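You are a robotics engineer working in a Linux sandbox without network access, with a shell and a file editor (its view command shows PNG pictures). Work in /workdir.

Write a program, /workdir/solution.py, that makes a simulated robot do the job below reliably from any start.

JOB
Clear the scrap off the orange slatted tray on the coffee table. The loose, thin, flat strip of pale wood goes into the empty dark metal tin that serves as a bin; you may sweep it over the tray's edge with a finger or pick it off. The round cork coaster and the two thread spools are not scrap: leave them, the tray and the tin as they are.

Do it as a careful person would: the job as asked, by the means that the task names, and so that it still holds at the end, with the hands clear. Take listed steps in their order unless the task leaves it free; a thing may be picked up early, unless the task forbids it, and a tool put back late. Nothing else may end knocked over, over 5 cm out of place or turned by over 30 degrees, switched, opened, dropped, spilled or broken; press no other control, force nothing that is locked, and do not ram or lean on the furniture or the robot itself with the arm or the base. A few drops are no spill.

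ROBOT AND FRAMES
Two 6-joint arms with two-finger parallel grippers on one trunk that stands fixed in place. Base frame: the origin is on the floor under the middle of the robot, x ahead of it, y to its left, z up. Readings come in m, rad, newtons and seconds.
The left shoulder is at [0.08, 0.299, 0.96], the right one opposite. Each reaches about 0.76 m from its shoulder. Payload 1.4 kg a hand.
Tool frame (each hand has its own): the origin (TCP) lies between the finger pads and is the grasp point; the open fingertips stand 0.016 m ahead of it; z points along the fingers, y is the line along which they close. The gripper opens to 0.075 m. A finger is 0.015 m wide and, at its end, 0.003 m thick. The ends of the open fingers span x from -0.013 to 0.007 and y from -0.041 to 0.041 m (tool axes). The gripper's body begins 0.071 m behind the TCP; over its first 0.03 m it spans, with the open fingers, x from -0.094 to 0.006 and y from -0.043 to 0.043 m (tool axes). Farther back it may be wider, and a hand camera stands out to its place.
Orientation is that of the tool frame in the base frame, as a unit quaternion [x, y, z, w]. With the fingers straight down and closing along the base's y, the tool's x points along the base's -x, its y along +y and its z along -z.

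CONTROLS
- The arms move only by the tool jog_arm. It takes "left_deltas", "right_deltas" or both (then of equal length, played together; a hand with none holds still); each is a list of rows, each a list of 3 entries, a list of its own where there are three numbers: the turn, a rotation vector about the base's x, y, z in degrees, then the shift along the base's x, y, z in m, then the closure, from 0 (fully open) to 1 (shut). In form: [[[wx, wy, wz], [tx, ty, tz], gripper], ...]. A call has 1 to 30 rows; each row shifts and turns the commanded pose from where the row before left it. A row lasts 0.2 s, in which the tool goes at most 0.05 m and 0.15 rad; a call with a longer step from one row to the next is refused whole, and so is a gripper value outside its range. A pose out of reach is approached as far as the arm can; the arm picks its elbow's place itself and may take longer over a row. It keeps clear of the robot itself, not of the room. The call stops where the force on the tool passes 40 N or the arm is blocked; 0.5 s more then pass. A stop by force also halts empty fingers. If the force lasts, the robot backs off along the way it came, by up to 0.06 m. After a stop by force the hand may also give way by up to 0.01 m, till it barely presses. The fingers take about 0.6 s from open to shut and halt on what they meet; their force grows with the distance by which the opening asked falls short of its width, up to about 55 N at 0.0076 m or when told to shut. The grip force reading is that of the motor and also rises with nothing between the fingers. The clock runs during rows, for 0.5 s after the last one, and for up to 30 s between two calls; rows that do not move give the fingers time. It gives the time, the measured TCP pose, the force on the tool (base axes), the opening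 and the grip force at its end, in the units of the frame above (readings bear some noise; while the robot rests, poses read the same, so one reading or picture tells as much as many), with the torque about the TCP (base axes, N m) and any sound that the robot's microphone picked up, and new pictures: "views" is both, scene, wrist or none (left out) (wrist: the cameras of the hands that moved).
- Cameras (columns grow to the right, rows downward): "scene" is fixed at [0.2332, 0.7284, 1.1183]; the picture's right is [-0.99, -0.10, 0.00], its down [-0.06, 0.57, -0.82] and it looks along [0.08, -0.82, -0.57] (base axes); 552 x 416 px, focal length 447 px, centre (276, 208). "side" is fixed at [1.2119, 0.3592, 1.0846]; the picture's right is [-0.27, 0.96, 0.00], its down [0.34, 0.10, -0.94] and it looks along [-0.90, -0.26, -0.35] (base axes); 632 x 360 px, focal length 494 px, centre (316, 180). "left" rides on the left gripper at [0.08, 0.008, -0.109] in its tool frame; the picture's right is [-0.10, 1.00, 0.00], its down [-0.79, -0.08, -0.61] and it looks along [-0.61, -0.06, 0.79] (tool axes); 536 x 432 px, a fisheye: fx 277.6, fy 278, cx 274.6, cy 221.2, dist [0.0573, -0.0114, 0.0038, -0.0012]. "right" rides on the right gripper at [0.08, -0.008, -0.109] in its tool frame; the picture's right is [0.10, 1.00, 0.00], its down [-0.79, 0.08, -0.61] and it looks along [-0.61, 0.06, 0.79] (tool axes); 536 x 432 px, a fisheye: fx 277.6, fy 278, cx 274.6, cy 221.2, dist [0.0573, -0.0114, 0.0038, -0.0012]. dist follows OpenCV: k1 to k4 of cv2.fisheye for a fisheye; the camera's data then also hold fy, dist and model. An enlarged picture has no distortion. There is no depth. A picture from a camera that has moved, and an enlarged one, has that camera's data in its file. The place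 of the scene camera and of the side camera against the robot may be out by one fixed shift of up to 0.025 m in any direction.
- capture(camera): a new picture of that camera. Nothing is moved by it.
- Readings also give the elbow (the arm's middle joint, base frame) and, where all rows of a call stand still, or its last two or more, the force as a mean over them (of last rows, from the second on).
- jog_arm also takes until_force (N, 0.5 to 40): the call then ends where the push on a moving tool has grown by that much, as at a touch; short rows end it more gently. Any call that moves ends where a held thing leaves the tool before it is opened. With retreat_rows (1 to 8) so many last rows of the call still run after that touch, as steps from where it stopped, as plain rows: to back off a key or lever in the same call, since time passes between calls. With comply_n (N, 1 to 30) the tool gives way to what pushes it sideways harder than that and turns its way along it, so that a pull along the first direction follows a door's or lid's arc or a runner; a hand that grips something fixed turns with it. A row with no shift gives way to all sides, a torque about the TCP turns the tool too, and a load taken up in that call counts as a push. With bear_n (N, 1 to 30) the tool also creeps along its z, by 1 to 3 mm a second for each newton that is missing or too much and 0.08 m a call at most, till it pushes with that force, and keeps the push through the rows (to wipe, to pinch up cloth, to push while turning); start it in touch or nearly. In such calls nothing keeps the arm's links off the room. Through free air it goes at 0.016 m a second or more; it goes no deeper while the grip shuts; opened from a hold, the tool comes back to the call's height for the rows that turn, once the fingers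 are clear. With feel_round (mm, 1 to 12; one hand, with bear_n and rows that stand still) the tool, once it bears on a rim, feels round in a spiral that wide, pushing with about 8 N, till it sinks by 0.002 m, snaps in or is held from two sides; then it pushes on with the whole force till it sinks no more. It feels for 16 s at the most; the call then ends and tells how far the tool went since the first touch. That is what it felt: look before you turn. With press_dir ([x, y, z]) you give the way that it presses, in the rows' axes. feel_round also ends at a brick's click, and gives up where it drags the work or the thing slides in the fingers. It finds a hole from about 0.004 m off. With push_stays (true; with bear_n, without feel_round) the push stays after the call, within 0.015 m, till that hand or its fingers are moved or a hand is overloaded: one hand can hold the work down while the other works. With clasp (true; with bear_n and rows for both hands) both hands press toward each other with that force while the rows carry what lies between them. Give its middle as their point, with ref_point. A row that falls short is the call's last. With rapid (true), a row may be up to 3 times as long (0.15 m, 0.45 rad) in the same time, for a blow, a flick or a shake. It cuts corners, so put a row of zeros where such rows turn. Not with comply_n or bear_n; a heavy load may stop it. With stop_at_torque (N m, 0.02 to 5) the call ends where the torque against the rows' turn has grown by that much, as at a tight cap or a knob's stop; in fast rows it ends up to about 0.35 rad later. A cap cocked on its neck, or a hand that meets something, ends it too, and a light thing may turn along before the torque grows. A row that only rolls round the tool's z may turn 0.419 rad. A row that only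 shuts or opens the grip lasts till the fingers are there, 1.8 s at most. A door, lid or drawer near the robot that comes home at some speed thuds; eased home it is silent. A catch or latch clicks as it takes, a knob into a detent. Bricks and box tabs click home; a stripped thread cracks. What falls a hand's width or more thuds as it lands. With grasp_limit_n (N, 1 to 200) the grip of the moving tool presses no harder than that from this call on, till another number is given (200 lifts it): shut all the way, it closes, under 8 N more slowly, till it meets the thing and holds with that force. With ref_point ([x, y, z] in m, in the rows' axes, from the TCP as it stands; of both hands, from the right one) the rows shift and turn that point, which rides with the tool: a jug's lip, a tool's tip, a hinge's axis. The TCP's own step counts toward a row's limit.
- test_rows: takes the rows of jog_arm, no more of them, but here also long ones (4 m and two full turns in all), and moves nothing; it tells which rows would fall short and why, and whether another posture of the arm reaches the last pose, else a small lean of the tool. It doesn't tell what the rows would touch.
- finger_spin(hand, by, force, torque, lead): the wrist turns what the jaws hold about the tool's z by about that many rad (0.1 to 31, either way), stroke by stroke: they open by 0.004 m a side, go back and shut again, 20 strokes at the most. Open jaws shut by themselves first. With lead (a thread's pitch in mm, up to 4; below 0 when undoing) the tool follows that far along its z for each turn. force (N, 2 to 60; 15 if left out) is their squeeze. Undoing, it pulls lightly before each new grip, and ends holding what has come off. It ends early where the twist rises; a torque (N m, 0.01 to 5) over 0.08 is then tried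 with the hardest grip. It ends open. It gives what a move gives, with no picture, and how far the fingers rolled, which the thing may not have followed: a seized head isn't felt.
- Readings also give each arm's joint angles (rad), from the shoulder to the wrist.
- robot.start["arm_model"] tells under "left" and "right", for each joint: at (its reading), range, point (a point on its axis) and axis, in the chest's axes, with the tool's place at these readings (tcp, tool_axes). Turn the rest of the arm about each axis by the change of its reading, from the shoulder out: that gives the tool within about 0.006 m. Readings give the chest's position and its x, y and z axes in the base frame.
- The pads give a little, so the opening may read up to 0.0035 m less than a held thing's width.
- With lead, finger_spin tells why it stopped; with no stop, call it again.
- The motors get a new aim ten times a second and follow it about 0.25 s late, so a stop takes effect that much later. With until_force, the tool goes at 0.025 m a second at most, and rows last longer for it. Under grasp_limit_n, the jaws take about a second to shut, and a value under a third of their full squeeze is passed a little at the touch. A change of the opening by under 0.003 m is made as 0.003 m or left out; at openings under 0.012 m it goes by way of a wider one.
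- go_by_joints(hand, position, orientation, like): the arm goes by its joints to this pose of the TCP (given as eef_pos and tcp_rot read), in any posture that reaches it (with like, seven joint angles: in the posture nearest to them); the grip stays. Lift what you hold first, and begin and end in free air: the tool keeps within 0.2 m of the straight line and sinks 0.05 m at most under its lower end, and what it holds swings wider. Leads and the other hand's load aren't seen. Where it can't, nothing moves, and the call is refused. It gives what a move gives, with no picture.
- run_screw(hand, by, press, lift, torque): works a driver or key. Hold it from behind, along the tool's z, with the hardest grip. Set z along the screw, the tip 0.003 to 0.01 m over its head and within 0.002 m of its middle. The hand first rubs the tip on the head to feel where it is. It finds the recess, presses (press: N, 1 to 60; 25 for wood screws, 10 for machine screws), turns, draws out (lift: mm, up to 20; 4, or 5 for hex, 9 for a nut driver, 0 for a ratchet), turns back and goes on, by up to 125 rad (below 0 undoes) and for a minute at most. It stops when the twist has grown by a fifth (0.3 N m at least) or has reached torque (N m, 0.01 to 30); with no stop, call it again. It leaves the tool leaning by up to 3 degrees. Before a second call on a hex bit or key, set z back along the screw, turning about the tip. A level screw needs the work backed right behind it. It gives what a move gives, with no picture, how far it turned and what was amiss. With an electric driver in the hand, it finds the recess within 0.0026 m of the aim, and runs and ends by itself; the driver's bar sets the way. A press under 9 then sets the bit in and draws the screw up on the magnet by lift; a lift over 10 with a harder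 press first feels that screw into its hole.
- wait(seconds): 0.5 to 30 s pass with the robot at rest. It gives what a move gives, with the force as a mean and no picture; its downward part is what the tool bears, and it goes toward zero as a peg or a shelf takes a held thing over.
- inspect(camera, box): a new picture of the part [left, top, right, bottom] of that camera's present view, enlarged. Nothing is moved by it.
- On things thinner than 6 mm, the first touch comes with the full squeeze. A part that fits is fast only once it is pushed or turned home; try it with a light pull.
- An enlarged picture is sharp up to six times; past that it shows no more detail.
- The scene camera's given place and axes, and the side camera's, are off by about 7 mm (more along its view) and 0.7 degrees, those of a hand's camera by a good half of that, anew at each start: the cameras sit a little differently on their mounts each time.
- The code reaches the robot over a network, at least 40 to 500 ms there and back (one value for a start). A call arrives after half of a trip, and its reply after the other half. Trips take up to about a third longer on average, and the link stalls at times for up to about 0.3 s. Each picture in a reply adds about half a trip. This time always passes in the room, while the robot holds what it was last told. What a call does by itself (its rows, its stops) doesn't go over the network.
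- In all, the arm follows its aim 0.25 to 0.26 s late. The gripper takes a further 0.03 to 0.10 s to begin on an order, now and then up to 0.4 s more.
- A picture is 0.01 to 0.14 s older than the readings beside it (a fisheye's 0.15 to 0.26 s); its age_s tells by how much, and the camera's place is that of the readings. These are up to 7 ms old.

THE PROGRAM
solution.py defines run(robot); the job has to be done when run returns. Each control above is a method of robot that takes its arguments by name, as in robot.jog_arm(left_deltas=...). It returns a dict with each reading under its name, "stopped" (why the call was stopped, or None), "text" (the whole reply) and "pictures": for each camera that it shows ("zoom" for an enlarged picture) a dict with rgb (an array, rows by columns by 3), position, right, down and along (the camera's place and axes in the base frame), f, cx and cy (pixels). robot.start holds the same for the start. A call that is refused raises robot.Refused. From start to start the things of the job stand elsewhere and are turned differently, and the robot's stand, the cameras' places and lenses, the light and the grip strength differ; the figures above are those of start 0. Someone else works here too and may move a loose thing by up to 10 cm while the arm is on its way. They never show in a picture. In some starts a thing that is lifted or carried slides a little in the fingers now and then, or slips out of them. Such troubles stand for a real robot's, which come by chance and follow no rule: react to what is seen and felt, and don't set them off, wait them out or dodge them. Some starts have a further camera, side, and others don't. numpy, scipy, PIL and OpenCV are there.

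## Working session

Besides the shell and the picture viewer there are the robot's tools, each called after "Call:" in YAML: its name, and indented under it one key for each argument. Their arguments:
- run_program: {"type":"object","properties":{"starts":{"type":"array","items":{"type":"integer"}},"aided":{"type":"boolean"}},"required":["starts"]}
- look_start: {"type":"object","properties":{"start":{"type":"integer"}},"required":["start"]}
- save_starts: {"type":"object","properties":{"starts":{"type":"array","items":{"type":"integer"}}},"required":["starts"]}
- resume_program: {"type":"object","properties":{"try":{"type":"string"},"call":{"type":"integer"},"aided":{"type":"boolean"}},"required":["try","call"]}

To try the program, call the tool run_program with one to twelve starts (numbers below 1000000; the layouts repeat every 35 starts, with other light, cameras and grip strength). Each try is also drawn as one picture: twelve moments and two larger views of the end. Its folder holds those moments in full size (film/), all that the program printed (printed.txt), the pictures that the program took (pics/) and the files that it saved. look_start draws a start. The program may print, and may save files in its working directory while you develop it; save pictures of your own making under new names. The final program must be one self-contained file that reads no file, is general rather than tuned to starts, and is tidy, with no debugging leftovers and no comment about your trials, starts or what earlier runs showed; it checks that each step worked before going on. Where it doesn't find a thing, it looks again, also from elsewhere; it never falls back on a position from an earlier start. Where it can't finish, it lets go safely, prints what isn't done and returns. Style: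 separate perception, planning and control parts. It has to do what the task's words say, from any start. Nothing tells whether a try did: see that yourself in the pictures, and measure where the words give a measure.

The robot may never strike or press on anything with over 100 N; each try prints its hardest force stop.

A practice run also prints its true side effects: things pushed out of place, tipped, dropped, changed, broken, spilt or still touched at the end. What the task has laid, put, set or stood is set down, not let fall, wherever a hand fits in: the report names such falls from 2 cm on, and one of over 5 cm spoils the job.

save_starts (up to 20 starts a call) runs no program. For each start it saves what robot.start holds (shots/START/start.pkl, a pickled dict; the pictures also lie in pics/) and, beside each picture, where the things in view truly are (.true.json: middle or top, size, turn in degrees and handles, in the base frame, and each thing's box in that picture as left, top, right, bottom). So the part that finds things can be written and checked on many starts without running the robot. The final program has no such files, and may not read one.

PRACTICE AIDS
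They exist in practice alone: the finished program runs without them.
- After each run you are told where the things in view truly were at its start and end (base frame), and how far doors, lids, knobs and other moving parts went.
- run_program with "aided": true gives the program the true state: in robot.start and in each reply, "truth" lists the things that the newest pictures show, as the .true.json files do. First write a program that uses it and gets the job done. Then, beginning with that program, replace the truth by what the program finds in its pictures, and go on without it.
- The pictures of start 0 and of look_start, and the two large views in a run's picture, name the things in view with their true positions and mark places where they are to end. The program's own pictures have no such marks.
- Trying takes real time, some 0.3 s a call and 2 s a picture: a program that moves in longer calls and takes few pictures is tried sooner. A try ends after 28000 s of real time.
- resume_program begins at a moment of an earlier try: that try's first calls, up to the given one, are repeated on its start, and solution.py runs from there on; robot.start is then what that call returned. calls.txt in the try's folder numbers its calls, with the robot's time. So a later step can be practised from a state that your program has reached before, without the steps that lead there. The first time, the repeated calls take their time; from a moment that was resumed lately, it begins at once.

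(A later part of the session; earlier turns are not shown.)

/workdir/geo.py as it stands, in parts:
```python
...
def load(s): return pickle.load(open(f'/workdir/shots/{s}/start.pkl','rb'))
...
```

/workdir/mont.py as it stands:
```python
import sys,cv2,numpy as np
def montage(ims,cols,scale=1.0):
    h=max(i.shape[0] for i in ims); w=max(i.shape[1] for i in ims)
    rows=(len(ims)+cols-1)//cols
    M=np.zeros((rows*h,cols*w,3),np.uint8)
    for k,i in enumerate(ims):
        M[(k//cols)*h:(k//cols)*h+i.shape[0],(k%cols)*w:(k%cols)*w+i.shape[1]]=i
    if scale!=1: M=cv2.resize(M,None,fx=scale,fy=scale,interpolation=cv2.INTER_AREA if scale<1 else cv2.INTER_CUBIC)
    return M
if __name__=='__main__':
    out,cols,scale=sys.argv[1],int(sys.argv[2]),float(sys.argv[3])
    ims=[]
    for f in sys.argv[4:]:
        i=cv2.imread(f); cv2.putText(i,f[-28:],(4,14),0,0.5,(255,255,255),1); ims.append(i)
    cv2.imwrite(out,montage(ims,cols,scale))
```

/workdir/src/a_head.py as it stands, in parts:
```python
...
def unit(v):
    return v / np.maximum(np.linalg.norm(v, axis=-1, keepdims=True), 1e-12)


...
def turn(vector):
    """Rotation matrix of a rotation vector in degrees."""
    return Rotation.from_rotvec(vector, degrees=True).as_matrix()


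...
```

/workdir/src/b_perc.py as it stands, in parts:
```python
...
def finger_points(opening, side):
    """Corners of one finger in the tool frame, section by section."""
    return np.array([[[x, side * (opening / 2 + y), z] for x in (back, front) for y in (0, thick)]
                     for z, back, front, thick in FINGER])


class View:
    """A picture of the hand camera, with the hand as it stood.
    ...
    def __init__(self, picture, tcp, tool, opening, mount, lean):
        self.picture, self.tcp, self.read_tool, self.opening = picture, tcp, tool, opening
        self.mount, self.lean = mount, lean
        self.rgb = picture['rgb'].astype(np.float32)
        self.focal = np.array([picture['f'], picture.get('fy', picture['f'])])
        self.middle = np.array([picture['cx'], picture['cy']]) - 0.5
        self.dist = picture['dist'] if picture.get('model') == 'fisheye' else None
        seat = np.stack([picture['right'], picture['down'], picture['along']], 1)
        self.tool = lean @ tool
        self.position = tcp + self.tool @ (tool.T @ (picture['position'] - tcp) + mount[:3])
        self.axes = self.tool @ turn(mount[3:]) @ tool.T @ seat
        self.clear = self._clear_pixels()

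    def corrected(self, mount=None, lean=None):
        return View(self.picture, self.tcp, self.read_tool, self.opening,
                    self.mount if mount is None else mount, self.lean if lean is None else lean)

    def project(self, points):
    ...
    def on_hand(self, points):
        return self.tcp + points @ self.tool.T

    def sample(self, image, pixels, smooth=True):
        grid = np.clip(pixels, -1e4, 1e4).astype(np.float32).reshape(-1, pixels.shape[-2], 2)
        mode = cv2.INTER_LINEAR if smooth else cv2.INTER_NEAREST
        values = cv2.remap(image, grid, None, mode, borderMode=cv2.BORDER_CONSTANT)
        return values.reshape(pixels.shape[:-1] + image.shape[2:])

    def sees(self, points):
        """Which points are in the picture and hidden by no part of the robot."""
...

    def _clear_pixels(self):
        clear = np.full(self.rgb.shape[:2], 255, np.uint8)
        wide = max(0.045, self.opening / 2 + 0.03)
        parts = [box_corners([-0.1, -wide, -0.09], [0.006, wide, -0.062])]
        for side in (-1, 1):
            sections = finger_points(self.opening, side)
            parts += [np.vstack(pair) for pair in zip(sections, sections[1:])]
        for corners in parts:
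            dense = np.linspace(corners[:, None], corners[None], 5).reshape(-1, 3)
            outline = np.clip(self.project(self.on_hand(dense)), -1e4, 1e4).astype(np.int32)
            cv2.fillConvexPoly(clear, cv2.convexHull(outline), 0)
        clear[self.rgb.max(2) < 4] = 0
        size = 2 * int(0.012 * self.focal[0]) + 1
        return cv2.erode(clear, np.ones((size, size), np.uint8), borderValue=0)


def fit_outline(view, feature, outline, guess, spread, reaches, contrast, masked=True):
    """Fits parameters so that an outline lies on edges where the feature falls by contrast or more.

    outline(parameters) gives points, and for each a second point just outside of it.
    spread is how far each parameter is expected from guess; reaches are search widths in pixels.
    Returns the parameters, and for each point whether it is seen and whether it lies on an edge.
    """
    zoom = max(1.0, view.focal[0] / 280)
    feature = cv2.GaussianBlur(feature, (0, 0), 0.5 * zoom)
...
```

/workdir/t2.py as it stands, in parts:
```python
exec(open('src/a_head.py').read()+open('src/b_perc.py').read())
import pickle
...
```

View /workdir/v/a.png

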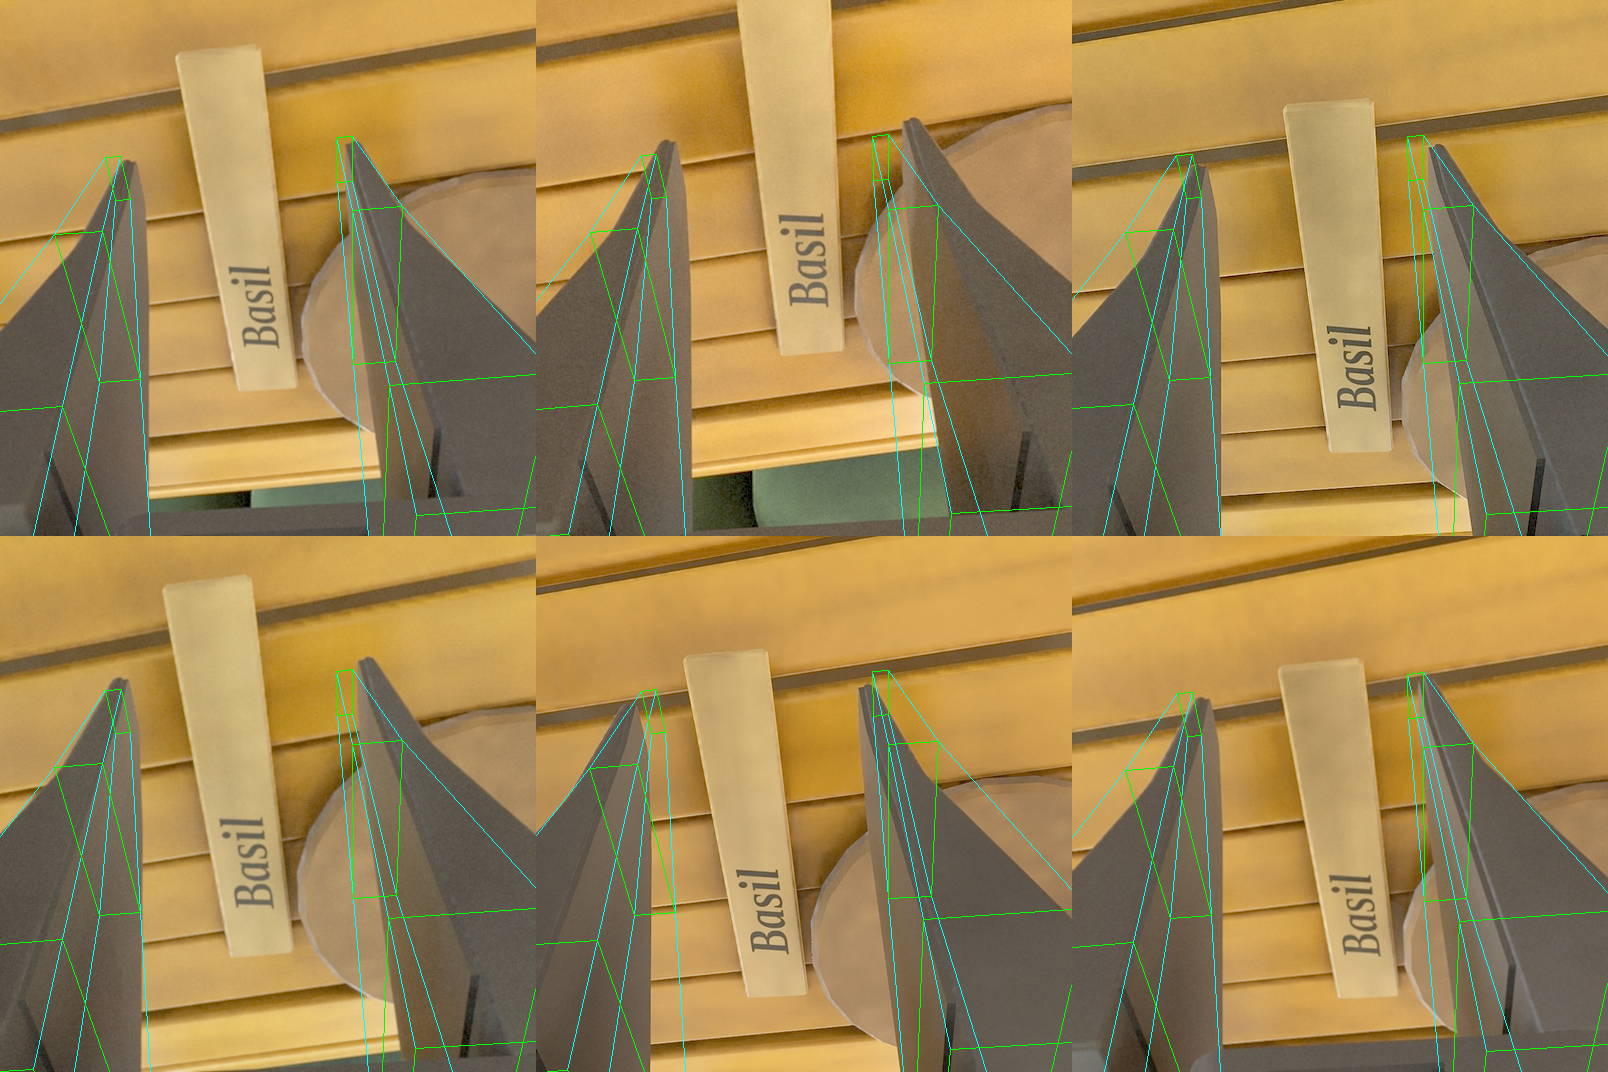

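```bash
cd /workdir; python3 - <<'E'
s=open('src/b_perc.py').read()
i=s.index('def fit_outline')
s=s[:i]+'''def trace(corners, count):
    """Points along a chain of straight edges, and the edge's direction at each."""
    corners = np.asarray(corners, float)
    counts = np.broadcast_to(count, len(corners) - 1)
    edges = list(zip(corners, corners[1:], counts))
    points = [a + (b - a) * (np.arange(n)[:, None] + 0.5) / n for a, b, n in edges if n]
    return np.vstack(points), np.vstack([np.tile(unit(b - a), (n, 1)) for a, b, n in edges])


def find_edges(view, feature, points, directions, reach, masked):
    """For each outline point: the best edge within reach pixels, its normal and its contrast."""
    pixels = view.project(points)
    normal = unit(view.project(points + 1e-3 * directions) - pixels) @ [[0, 1], [-1, 0]]
    steps = np.arange(-reach, reach + 0.1, 0.25) * view.zoom
    line = pixels[:, None] + steps[:, None] * normal[:, None]
    gap = 1.25 * view.zoom * normal[:, None]
    drop = view.sample(feature, line - gap) - view.sample(feature, line + gap)
    usable = view.clear if masked else view.framed
    drop[view.sample(usable, line, smooth=False) == 0] = 0
    best = np.argmax(drop * (1 - 0.5 * (steps / steps[-1]) ** 2), axis=1)
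    near = np.abs(steps - steps[best][:, None]) <= 1.5 * view.zoom
    peak = np.where(near, drop, 0).max(1)
    weight = near * (np.maximum(drop - 0.6 * peak[:, None], 0) + 1e-9)
    return pixels + normal * (dot(weight, steps) / weight.sum(1))[:, None], normal, peak


def fit_outline(view, feature, outline, guess, spread, reaches, contrast, masked=True):
    """Fits parameters so that an outline lies on edges where the feature falls by contrast or more.

    outline(parameters) gives points and directions, anticlockwise as the camera sees them.
    spread is how far each parameter is expected from guess; reaches are search widths in pixels.
    Returns the parameters, and for each point whether it is seen and whether it lies on an edge.
    """
    feature = cv2.GaussianBlur(feature, (0, 0), 0.5 * view.zoom)
    scaled = np.zeros(len(guess))
    for reach in reaches:
        points, directions = outline(guess + scaled * spread)
        edge, normal, peak = find_edges(view, feature, points, directions, reach, masked)
        seen = view.sees(points) if masked else np.ones(len(points), bool)
        found = seen & (peak > contrast)

        def misses(s):
            return dot(view.project(outline(guess + s * spread)[0]) - edge, normal) / view.zoom

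        def residuals(s):
            miss = misses(s)[found] / max(0.3, reach / 8)
            return np.r_[np.sign(miss) * np.sqrt(np.log1p(miss ** 2)), s]

        scaled = least_squares(residuals, scaled, max_nfev=25).x
    return guess + scaled * spread, seen, found & (np.abs(misses(scaled)) < 1.0)


def finger_outline(opening):
    """The two fingers' ends as the hand camera sees them, in the tool frame."""
    chains = []
    for side in (-1, 1):
        sections = finger_points(opening, side)
        chain = np.vstack([sections[2::-1, 3], sections[0, 2], sections[:3, 0]])
        counts = np.array([14, 14, 4, 4, 14, 10])
        chains.append(trace(chain[::side], counts[::side]))
    return np.vstack([c[0] for c in chains]), np.vstack([c[1] for c in chains])


def fit_mount(view):
    """The camera's true seat on the hand, from the grey fingers before a coloured ground."""
    points, directions = finger_outline(view.opening)
    camera = view.tool.T @ (view.position - view.tcp)

    def outline(mount):
        back = turn(view.mount[3:]) @ turn(mount[3:]).T
        moved = (points - camera - mount[:3] + view.mount[:3]) @ back.T + camera
        return view.on_hand(moved), directions @ view.tool.T

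    greyness = -np.minimum(view.rgb[..., 0] - view.rgb[..., 2], 80)
    spread = np.array([0.006, 0.006, 0.006, 0.5, 0.5, 0.5])
    mount, _, on_edge = fit_outline(view, greyness, outline, view.mount, spread,
                                    (20, 12, 6, 3, 2), 12, masked=False)
    return mount, min(half.mean() for half in np.split(on_edge, 2))
'''
s=s.replace("        self.clear = self._clear_pixels()","        self.zoom = max(1.0, self.focal[0] / 280)\n        self.framed = self._shrunk(255 * (self.rgb.max(2) >= 4).astype(np.uint8))\n        self.clear = self.framed & self._shrunk(self._beside_hand())")
s=s.replace("def _clear_pixels","def _beside_hand")
s=s.replace('''        clear[self.rgb.max(2) < 4] = 0
        size = 2 * int(0.012 * self.focal[0]) + 1
        return cv2.erode(clear, np.ones((size, size), np.uint8), borderValue=0)
''','''        return clear

    def _shrunk(self, mask):
        size = 2 * int(3 * self.zoom) + 1
        return cv2.erode(mask, np.ones((size, size), np.uint8), borderValue=0)
''')
open('src/b_perc.py','w').write(s)
E
cat > dev.py <<'E'
import pickle,glob,json
exec(''.join(open(f).read() for f in sorted(glob.glob('/workdir/src/[ab]*.py'))))
from mont import montage
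np.set_printoptions(precision=4,suppress=True,linewidth=200)
def mkview(l,pic=None,mount=np.zeros(6),lean=np.eye(3),h='left'):
    return View(pic or l['pictures'][h],np.array(l[h+'_eef_pos']),Rotation.from_quat(l[h+'_tcp_rot']).as_matrix(),l[h+'_grip_width'],mount,lean)
def bgr(v,g=0.7): return (255*(v.rgb[...,::-1]/255.)**g).astype(np.uint8).copy()
def dots(im,px,ok=None):
    for k,p in enumerate(px):
        if np.abs(p).max()<5000: cv2.circle(im,(int(p[0]*16),int(p[1]*16)),14,(255,255,0) if ok is None or ok[k] else (0,0,255),-1,cv2.LINE_AA,4)
E
cat > t3.py <<'E'
from dev import *
import dev
S=[1,3,4,5,6,8,14,15,33]
V=[]
for s in S:
    L=dict(pickle.load(open(f'runs/004_start{s}/log.pkl','rb')))
    V.append([mkview(L['low'],L['zoomlow']['pictures']['zoom']),mkview(L['mid'],L['zoommid']['pictures']['zoom']),mkview(L['mid'])])
M=[fit_mount(v[0])[0] for v in V]
F0=FINGER.copy()
idx=[(0,1),(0,3),(1,0),(1,1),(1,3),(2,1),(2,3)]
for it in range(4):
    data=[]
    for vs,m in zip(V,M):
        for v in vs[:2]:
            w=v.corrected(m); P,D=finger_outline(w.opening)
            g=cv2.GaussianBlur(-np.minimum(w.rgb[...,0]-w.rgb[...,2],80),(0,0),.5*w.zoom)
            e,n,pk=find_edges(w,g,w.on_hand(P),D@w.tool.T,4 if it<2 else 2,False); data.append((e,n,pk>12))
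    def res(x):
        for (a,b),d in zip(idx,x): FINGER[a,b]=F0[a,b]+d*1e-3
        r=[x[:len(idx)]/5]; k=0
        for i,vs in enumerate(V):
            m=x[len(idx)+6*i:][:6]; r.append(m/[5,5,5,.5,.5,.5]); m=m*[1e-3,1e-3,1e-3,1,1,1]
            for v in vs[:2]:
                P,_=finger_outline(v.opening); cam=v.tool.T@(v.position-v.tcp)
                e,n,ok=data[k];k+=1
                d=dot(v.project(v.on_hand((P-cam-m[:3])@turn(m[3:])+cam))-e,n)[ok]/v.zoom/0.3
                r.append(np.sign(d)*np.sqrt(np.log1p(d*d)))
        return np.concatenate(r)
    x0=np.r_[[(FINGER[a,b]-F0[a,b])*1e3 for a,b in idx],np.ravel([m*[1e3,1e3,1e3,1,1,1] for m in M])]
    sol=least_squares(res,x0,max_nfev=20); res(sol.x); M=list(sol.x[len(idx):].reshape(-1,6)*[1e-3,1e-3,1e-3,1,1,1]); print(sol.cost)
print(FINGER); print(np.array(M)*[1e3,1e3,1e3,1,1,1])
ims=[]
for vs in V:
    print([ (np.round(m*[1e3,1e3,1e3,1,1,1],1).tolist(),round(q,2)) for m,q in map(fit_mount,vs)])
for vs,m in list(zip(V,M))[:3]:
    for v in vs[:2]:
        w=v.corrected(m); im=bgr(w,.5); dots(im,w.project(w.on_hand(finger_outline(w.opening)[0]))); ims.append(im)
cv2.imwrite('v/a.png',montage(ims,3))
E
time python3 t3.py
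```

```text
658.087246951851
689.4129885854194
660.6342698754024
660.376848082739
[[ 0.016  -0.0068  0.005   0.0027]
 [-0.0113 -0.0269  0.006   0.0072]
 [-0.046  -0.0412  0.006   0.0219]
 [-0.064  -0.094   0.006   0.024 ]]
[[ 3.6298 -0.8379 -2.0173  0.3561 -0.2597  0.1877]
 [-4.0415 -4.4726  5.6073 -0.028  -0.6062  0.4433]
 [-6.1817 -6.3798  7.3638 -0.5695 -0.0901 -0.7376]
 [ 0.0786 -3.5556  4.9566 -0.162  -0.1802  0.0196]
 [-5.5864 -2.3245  7.011   0.2714 -0.207   0.1671]
 [ 5.9796 -4.1806  3.3244 -0.9767 -0.5233 -0.8168]
 [ 1.1098  0.9363  5.7518 -0.7137 -0.5662 -0.5401]
 [ 3.2072 -1.9708  0.48    0.7387 -0.4487  0.9036]
 [ 3.7159 -0.795  -2.734   0.4814 -0.06    0.3907]]
[([3.9, -1.5, -1.4, 0.2, -0.5, -0.1], np.float64(0.82)), ([5.5, -2.3, -1.1, -0.1, -1.0, 0.0], np.float64(0.57)), ([5.0, -1.5, -1.0, -0.0, -0.8, 0.2], np.float64(0.75))]
[([-4.2, -5.9, 6.3, -0.4, -0.6, -0.1], np.float64(0.72)), ([-3.2, -5.4, 5.9, -0.3, -0.9, 0.2], np.float64(0.52)), ([-3.6, -4.1, 5.8, -0.1, -0.7, 0.8], np.float64(0.72))]
[([-6.4, -5.2, 8.7, -0.2, -0.3, -0.3], np.float64(0.75)), ([-4.8, -4.9, 8.7, -0.3, -0.8, -0.2], np.float64(0.58)), ([-5.8, -5.0, 8.3, -0.5, -0.2, -0.1], np.float64(0.8))]
[([-0.7, -2.8, 5.7, -0.0, 0.0, 0.4], np.float64(0.8)), ([1.0, -4.3, 5.2, -0.4, -0.6, -0.1], np.float64(0.58)), ([0.3, -4.9, 5.1, -0.6, -0.2, -0.3], np.float64(0.77))]
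[([-5.7, -3.2, 7.0, 0.0, -0.1, -0.1], np.float64(0.77)), ([-4.2, -4.3, 7.2, -0.2, -0.8, -0.4], np.float64(0.52)), ([-4.8, -2.9, 7.2, 0.1, -0.5, 0.1], np.float64(0.72))]
[([5.0, -3.0, 3.5, -0.6, -0.1, -0.4], np.float64(0.8)), ([6.0, -3.5, 3.1, -0.9, -0.5, -0.6], np.float64(0.55)), ([5.7, -3.5, 3.7, -0.8, -0.4, -0.6], np.float64(0.77))]
[([-0.2, 2.7, 6.2, -0.3, -0.1, 0.2], np.float64(0.67)), ([1.5, 1.3, 6.0, -0.6, -0.8, -0.4], np.float64(0.42)), ([0.9, 1.3, 6.4, -0.6, -0.5, -0.4], np.float64(0.75))]
[([3.4, -4.2, 0.6, 0.3, -0.5, 0.0], np.float64(0.82)), ([4.3, -5.1, 0.7, 0.1, -0.9, -0.0], np.float64(0.6)), ([3.8, -5.5, 0.8, -0.0, -0.6, -0.1], np.float64(0.77))]
[([3.5, -1.7, -1.1, 0.2, -0.3, 0.2], np.float64(0.77)), ([5.2, -2.9, -1.9, -0.0, -0.7, -0.1], np.float64(0.67)), ([4.3, -2.6, -2.2, -0.1, -0.2, 0.0], np.float64(0.83))]
real	0m26.311s
user	0m33.417s
sys	0m0.244s
```

View /workdir/v/a.png

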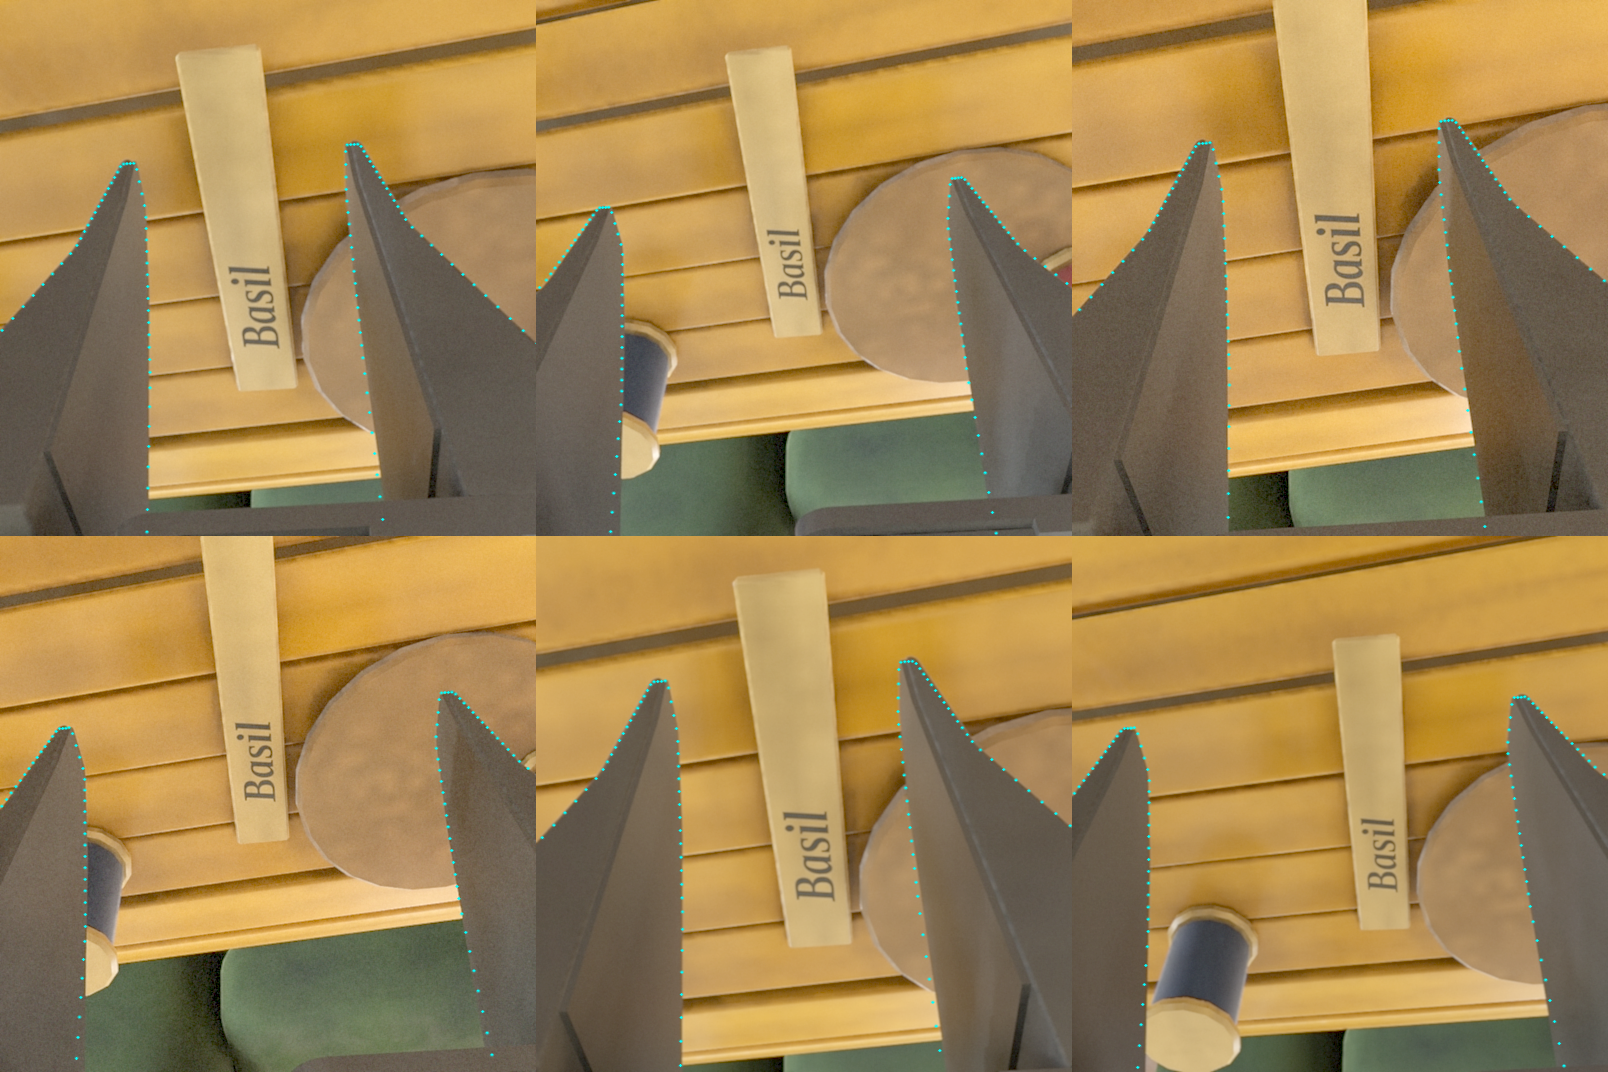

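```bash
cd /workdir; ls; ls src runs v | head -100; cat src/a_head.py; cat src/b_perc.py
```

```text
dev.py
e1.py
e2.py
e3.py
exp_common.py
geo.py
kin.py
mont.py
pics
runs
shots
solution.py
src
start0
summ.py
t1.py
t2.py
t3.py
v
runs:
003_start0
004_start1
004_start10
004_start14
004_start15
004_start17
004_start2
004_start3
004_start33
004_start4
004_start5
004_start6
004_start8
005_start4

src:
a_head.py
b_perc.py

v:
a.png
b.png
"""Takes the wooden strip off the slatted tray and lays it into the tin, with the left hand."""
import itertools
from dataclasses import dataclass, replace

import cv2
import numpy as np
from scipy.optimize import least_squares
from scipy.spatial.transform import Rotation

# --------------------------------------------------------------------------- shapes (m, degrees)

UP = np.array([0.0, 0.0, 1.0])

STRIP_LENGTH, STRIP_WIDTH, STRIP_THICKNESS = 0.110, 0.018, 0.003
TIN_RIM = np.array([0.250, 0.130])
TIN_FLOOR = np.array([0.205, 0.090])
TIN_LIP, TIN_CORNER, TIN_DEPTH, TIN_HEIGHT = 0.009, 0.016, 0.066, 0.070
TRAY_HEIGHT = 0.194

FULL_OPENING = 0.075
TIP = np.array([0.0, 0.0, 0.016])
# Sections through a finger, from its tip: tool z, back x, front x, thickness.
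FINGER = np.array([[0.016, -0.005, 0.005, 0.003], [-0.009, -0.030, 0.006, 0.008],
                   [-0.046, -0.070, 0.006, 0.020], [-0.064, -0.094, 0.006, 0.024]])
BEAM = np.array([[-0.09, -0.44, 0.79], [0.16, 0.44, 0.855]])
COLUMN_RADIUS = 0.085


class GiveUp(Exception):
    """The job can't be carried on."""


def unit(v):
    return v / np.maximum(np.linalg.norm(v, axis=-1, keepdims=True), 1e-12)


def dot(a, b):
    return (a * b).sum(-1)


def wrap(angle, period=360.0):
    return (angle + period / 2) % period - period / 2


def turn(vector):
    """Rotation matrix of a rotation vector in degrees."""
    return Rotation.from_rotvec(vector, degrees=True).as_matrix()


def heading(yaw):
    a = np.radians(yaw)
    return np.stack([np.cos(a), np.sin(a), np.zeros_like(a)], -1)


def box_corners(low, high):
    return np.array(list(itertools.product(*zip(low, high))))


@dataclass
class Thing:
    """Where a thing is: the middle of its top, and its axes (x lengthwise, z up)."""
    centre: np.ndarray
    axes: np.ndarray

    @property
    def yaw(self):
        return np.degrees(np.arctan2(self.axes[1, 0], self.axes[0, 0]))

    def world(self, points):
        return points @ self.axes.T + self.centre

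    def local(self, points):
        return (points - self.centre) @ self.axes


# --------------------------------------------------------------------------- perception

def finger_points(opening, side):
    """Corners of one finger in the tool frame, section by section."""
    return np.array([[[x, side * (opening / 2 + y), z] for x in (back, front) for y in (0, thick)]
                     for z, back, front, thick in FINGER])


class View:
    """A picture of the hand camera, with the hand as it stood.

    mount corrects the camera's seat on the hand: a shift and a turn, both in tool axes.
    lean is the turn that takes the hand's read orientation to its true one.
    """

    def __init__(self, picture, tcp, tool, opening, mount, lean):
        self.picture, self.tcp, self.read_tool, self.opening = picture, tcp, tool, opening
        self.mount, self.lean = mount, lean
        self.rgb = picture['rgb'].astype(np.float32)
        self.focal = np.array([picture['f'], picture.get('fy', picture['f'])])
        self.middle = np.array([picture['cx'], picture['cy']]) - 0.5
        self.dist = picture['dist'] if picture.get('model') == 'fisheye' else None
        seat = np.stack([picture['right'], picture['down'], picture['along']], 1)
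        self.tool = lean @ tool
        self.position = tcp + self.tool @ (tool.T @ (picture['position'] - tcp) + mount[:3])
        self.axes = self.tool @ turn(mount[3:]) @ tool.T @ seat
        self.zoom = max(1.0, self.focal[0] / 280)
        self.framed = self._shrunk(255 * (self.rgb.max(2) >= 4).astype(np.uint8))
        self.clear = self.framed & self._shrunk(self._beside_hand())

    def corrected(self, mount=None, lean=None):
        return View(self.picture, self.tcp, self.read_tool, self.opening,
                    self.mount if mount is None else mount, self.lean if lean is None else lean)

    def project(self, points):
        c = (points - self.position) @ self.axes
        if self.dist is None:
            return self.middle + self.focal * c[..., :2] / np.maximum(c[..., 2:], 1e-6)
        angle = np.arctan2(np.hypot(c[..., 0], c[..., 1]), c[..., 2])
        bent = np.minimum(angle, 1.5) ** 2
        radius = angle * (1 + bent * np.polyval(self.dist[::-1], bent))
        return self.middle + self.focal * unit(c[..., :2]) * radius[..., None]

    def on_hand(self, points):
        return self.tcp + points @ self.tool.T

    def sample(self, image, pixels, smooth=True):
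        grid = np.clip(pixels, -1e4, 1e4).astype(np.float32).reshape(-1, pixels.shape[-2], 2)
        mode = cv2.INTER_LINEAR if smooth else cv2.INTER_NEAREST
        values = cv2.remap(image, grid, None, mode, borderMode=cv2.BORDER_CONSTANT)
        return values.reshape(pixels.shape[:-1] + image.shape[2:])

    def sees(self, points):
        """Which points are in the picture and hidden by no part of the robot."""
        free = self.sample(self.clear, self.project(points), smooth=False) > 0
        ray = points - self.position
        ray[np.abs(ray) < 1e-9] = 1e-9
        a, b = (BEAM[0] - 0.01 - self.position) / ray, (BEAM[1] + 0.01 - self.position) / ray
        enter, leave = np.minimum(a, b).max(-1), np.maximum(a, b).min(-1)
        return free & ~((enter < leave) & (leave > 0) & (enter < 1))

    def _beside_hand(self):
        clear = np.full(self.rgb.shape[:2], 255, np.uint8)
        wide = max(0.045, self.opening / 2 + 0.03)
        parts = [box_corners([-0.1, -wide, -0.09], [0.006, wide, -0.062])]
        for side in (-1, 1):
            sections = finger_points(self.opening, side)
            parts += [np.vstack(pair) for pair in zip(sections, sections[1:])]
        for corners in parts:
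            dense = np.linspace(corners[:, None], corners[None], 5).reshape(-1, 3)
            outline = np.clip(self.project(self.on_hand(dense)), -1e4, 1e4).astype(np.int32)
            cv2.fillConvexPoly(clear, cv2.convexHull(outline), 0)
        return clear

    def _shrunk(self, mask):
        size = 2 * int(3 * self.zoom) + 1
        return cv2.erode(mask, np.ones((size, size), np.uint8), borderValue=0)


def trace(corners, count):
    """Points along a chain of straight edges, and the edge's direction at each."""
    corners = np.asarray(corners, float)
    counts = np.broadcast_to(count, len(corners) - 1)
    edges = list(zip(corners, corners[1:], counts))
    points = [a + (b - a) * (np.arange(n)[:, None] + 0.5) / n for a, b, n in edges if n]
    return np.vstack(points), np.vstack([np.tile(unit(b - a), (n, 1)) for a, b, n in edges])


def find_edges(view, feature, points, directions, reach, masked):
    """For each outline point: the best edge within reach pixels, its normal and its contrast."""
    pixels = view.project(points)
    normal = unit(view.project(points + 1e-3 * directions) - pixels) @ [[0, 1], [-1, 0]]
    steps = np.arange(-reach, reach + 0.1, 0.25) * view.zoom
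    line = pixels[:, None] + steps[:, None] * normal[:, None]
    gap = 1.25 * view.zoom * normal[:, None]
    drop = view.sample(feature, line - gap) - view.sample(feature, line + gap)
    usable = view.clear if masked else view.framed
    drop[view.sample(usable, line, smooth=False) == 0] = 0
    best = np.argmax(drop * (1 - 0.5 * (steps / steps[-1]) ** 2), axis=1)
    near = np.abs(steps - steps[best][:, None]) <= 1.5 * view.zoom
    peak = np.where(near, drop, 0).max(1)
    weight = near * (np.maximum(drop - 0.6 * peak[:, None], 0) + 1e-9)
    return pixels + normal * (dot(weight, steps) / weight.sum(1))[:, None], normal, peak


def fit_outline(view, feature, outline, guess, spread, reaches, contrast, masked=True):
    """Fits parameters so that an outline lies on edges where the feature falls by contrast or more.

    outline(parameters) gives points and directions, anticlockwise as the camera sees them.
    spread is how far each parameter is expected from guess; reaches are search widths in pixels.
    Returns the parameters, and for each point whether it is seen and whether it lies on an edge.
    """
    feature = cv2.GaussianBlur(feature, (0, 0), 0.5 * view.zoom)
    scaled = np.zeros(len(guess))
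    for reach in reaches:
        points, directions = outline(guess + scaled * spread)
        edge, normal, peak = find_edges(view, feature, points, directions, reach, masked)
        seen = view.sees(points) if masked else np.ones(len(points), bool)
        found = seen & (peak > contrast)

        def misses(s):
            return dot(view.project(outline(guess + s * spread)[0]) - edge, normal) / view.zoom

        def residuals(s):
            miss = misses(s)[found] / max(0.3, reach / 8)
            return np.r_[np.sign(miss) * np.sqrt(np.log1p(miss ** 2)), s]

        scaled = least_squares(residuals, scaled, max_nfev=25).x
    return guess + scaled * spread, seen, found & (np.abs(misses(scaled)) < 1.0)


def finger_outline(opening):
    """The two fingers' ends as the hand camera sees them, in the tool frame."""
    chains = []
    for side in (-1, 1):
        sections = finger_points(opening, side)
        chain = np.vstack([sections[2::-1, 3], sections[0, 2], sections[:3, 0]])
        counts = np.array([14, 14, 4, 4, 14, 10])
        chains.append(trace(chain[::side], counts[::side]))
    return np.vstack([c[0] for c in chains]), np.vstack([c[1] for c in chains])


def fit_mount(view):
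    """The camera's true seat on the hand, from the grey fingers before a coloured ground."""
    points, directions = finger_outline(view.opening)
    camera = view.tool.T @ (view.position - view.tcp)

    def outline(mount):
        back = turn(view.mount[3:]) @ turn(mount[3:]).T
        moved = (points - camera - mount[:3] + view.mount[:3]) @ back.T + camera
        return view.on_hand(moved), directions @ view.tool.T

    greyness = -np.minimum(view.rgb[..., 0] - view.rgb[..., 2], 80)
    spread = np.array([0.006, 0.006, 0.006, 0.5, 0.5, 0.5])
    mount, _, on_edge = fit_outline(view, greyness, outline, view.mount, spread,
                                    (20, 12, 6, 3, 2), 12, masked=False)
    return mount, min(half.mean() for half in np.split(on_edge, 2))
```

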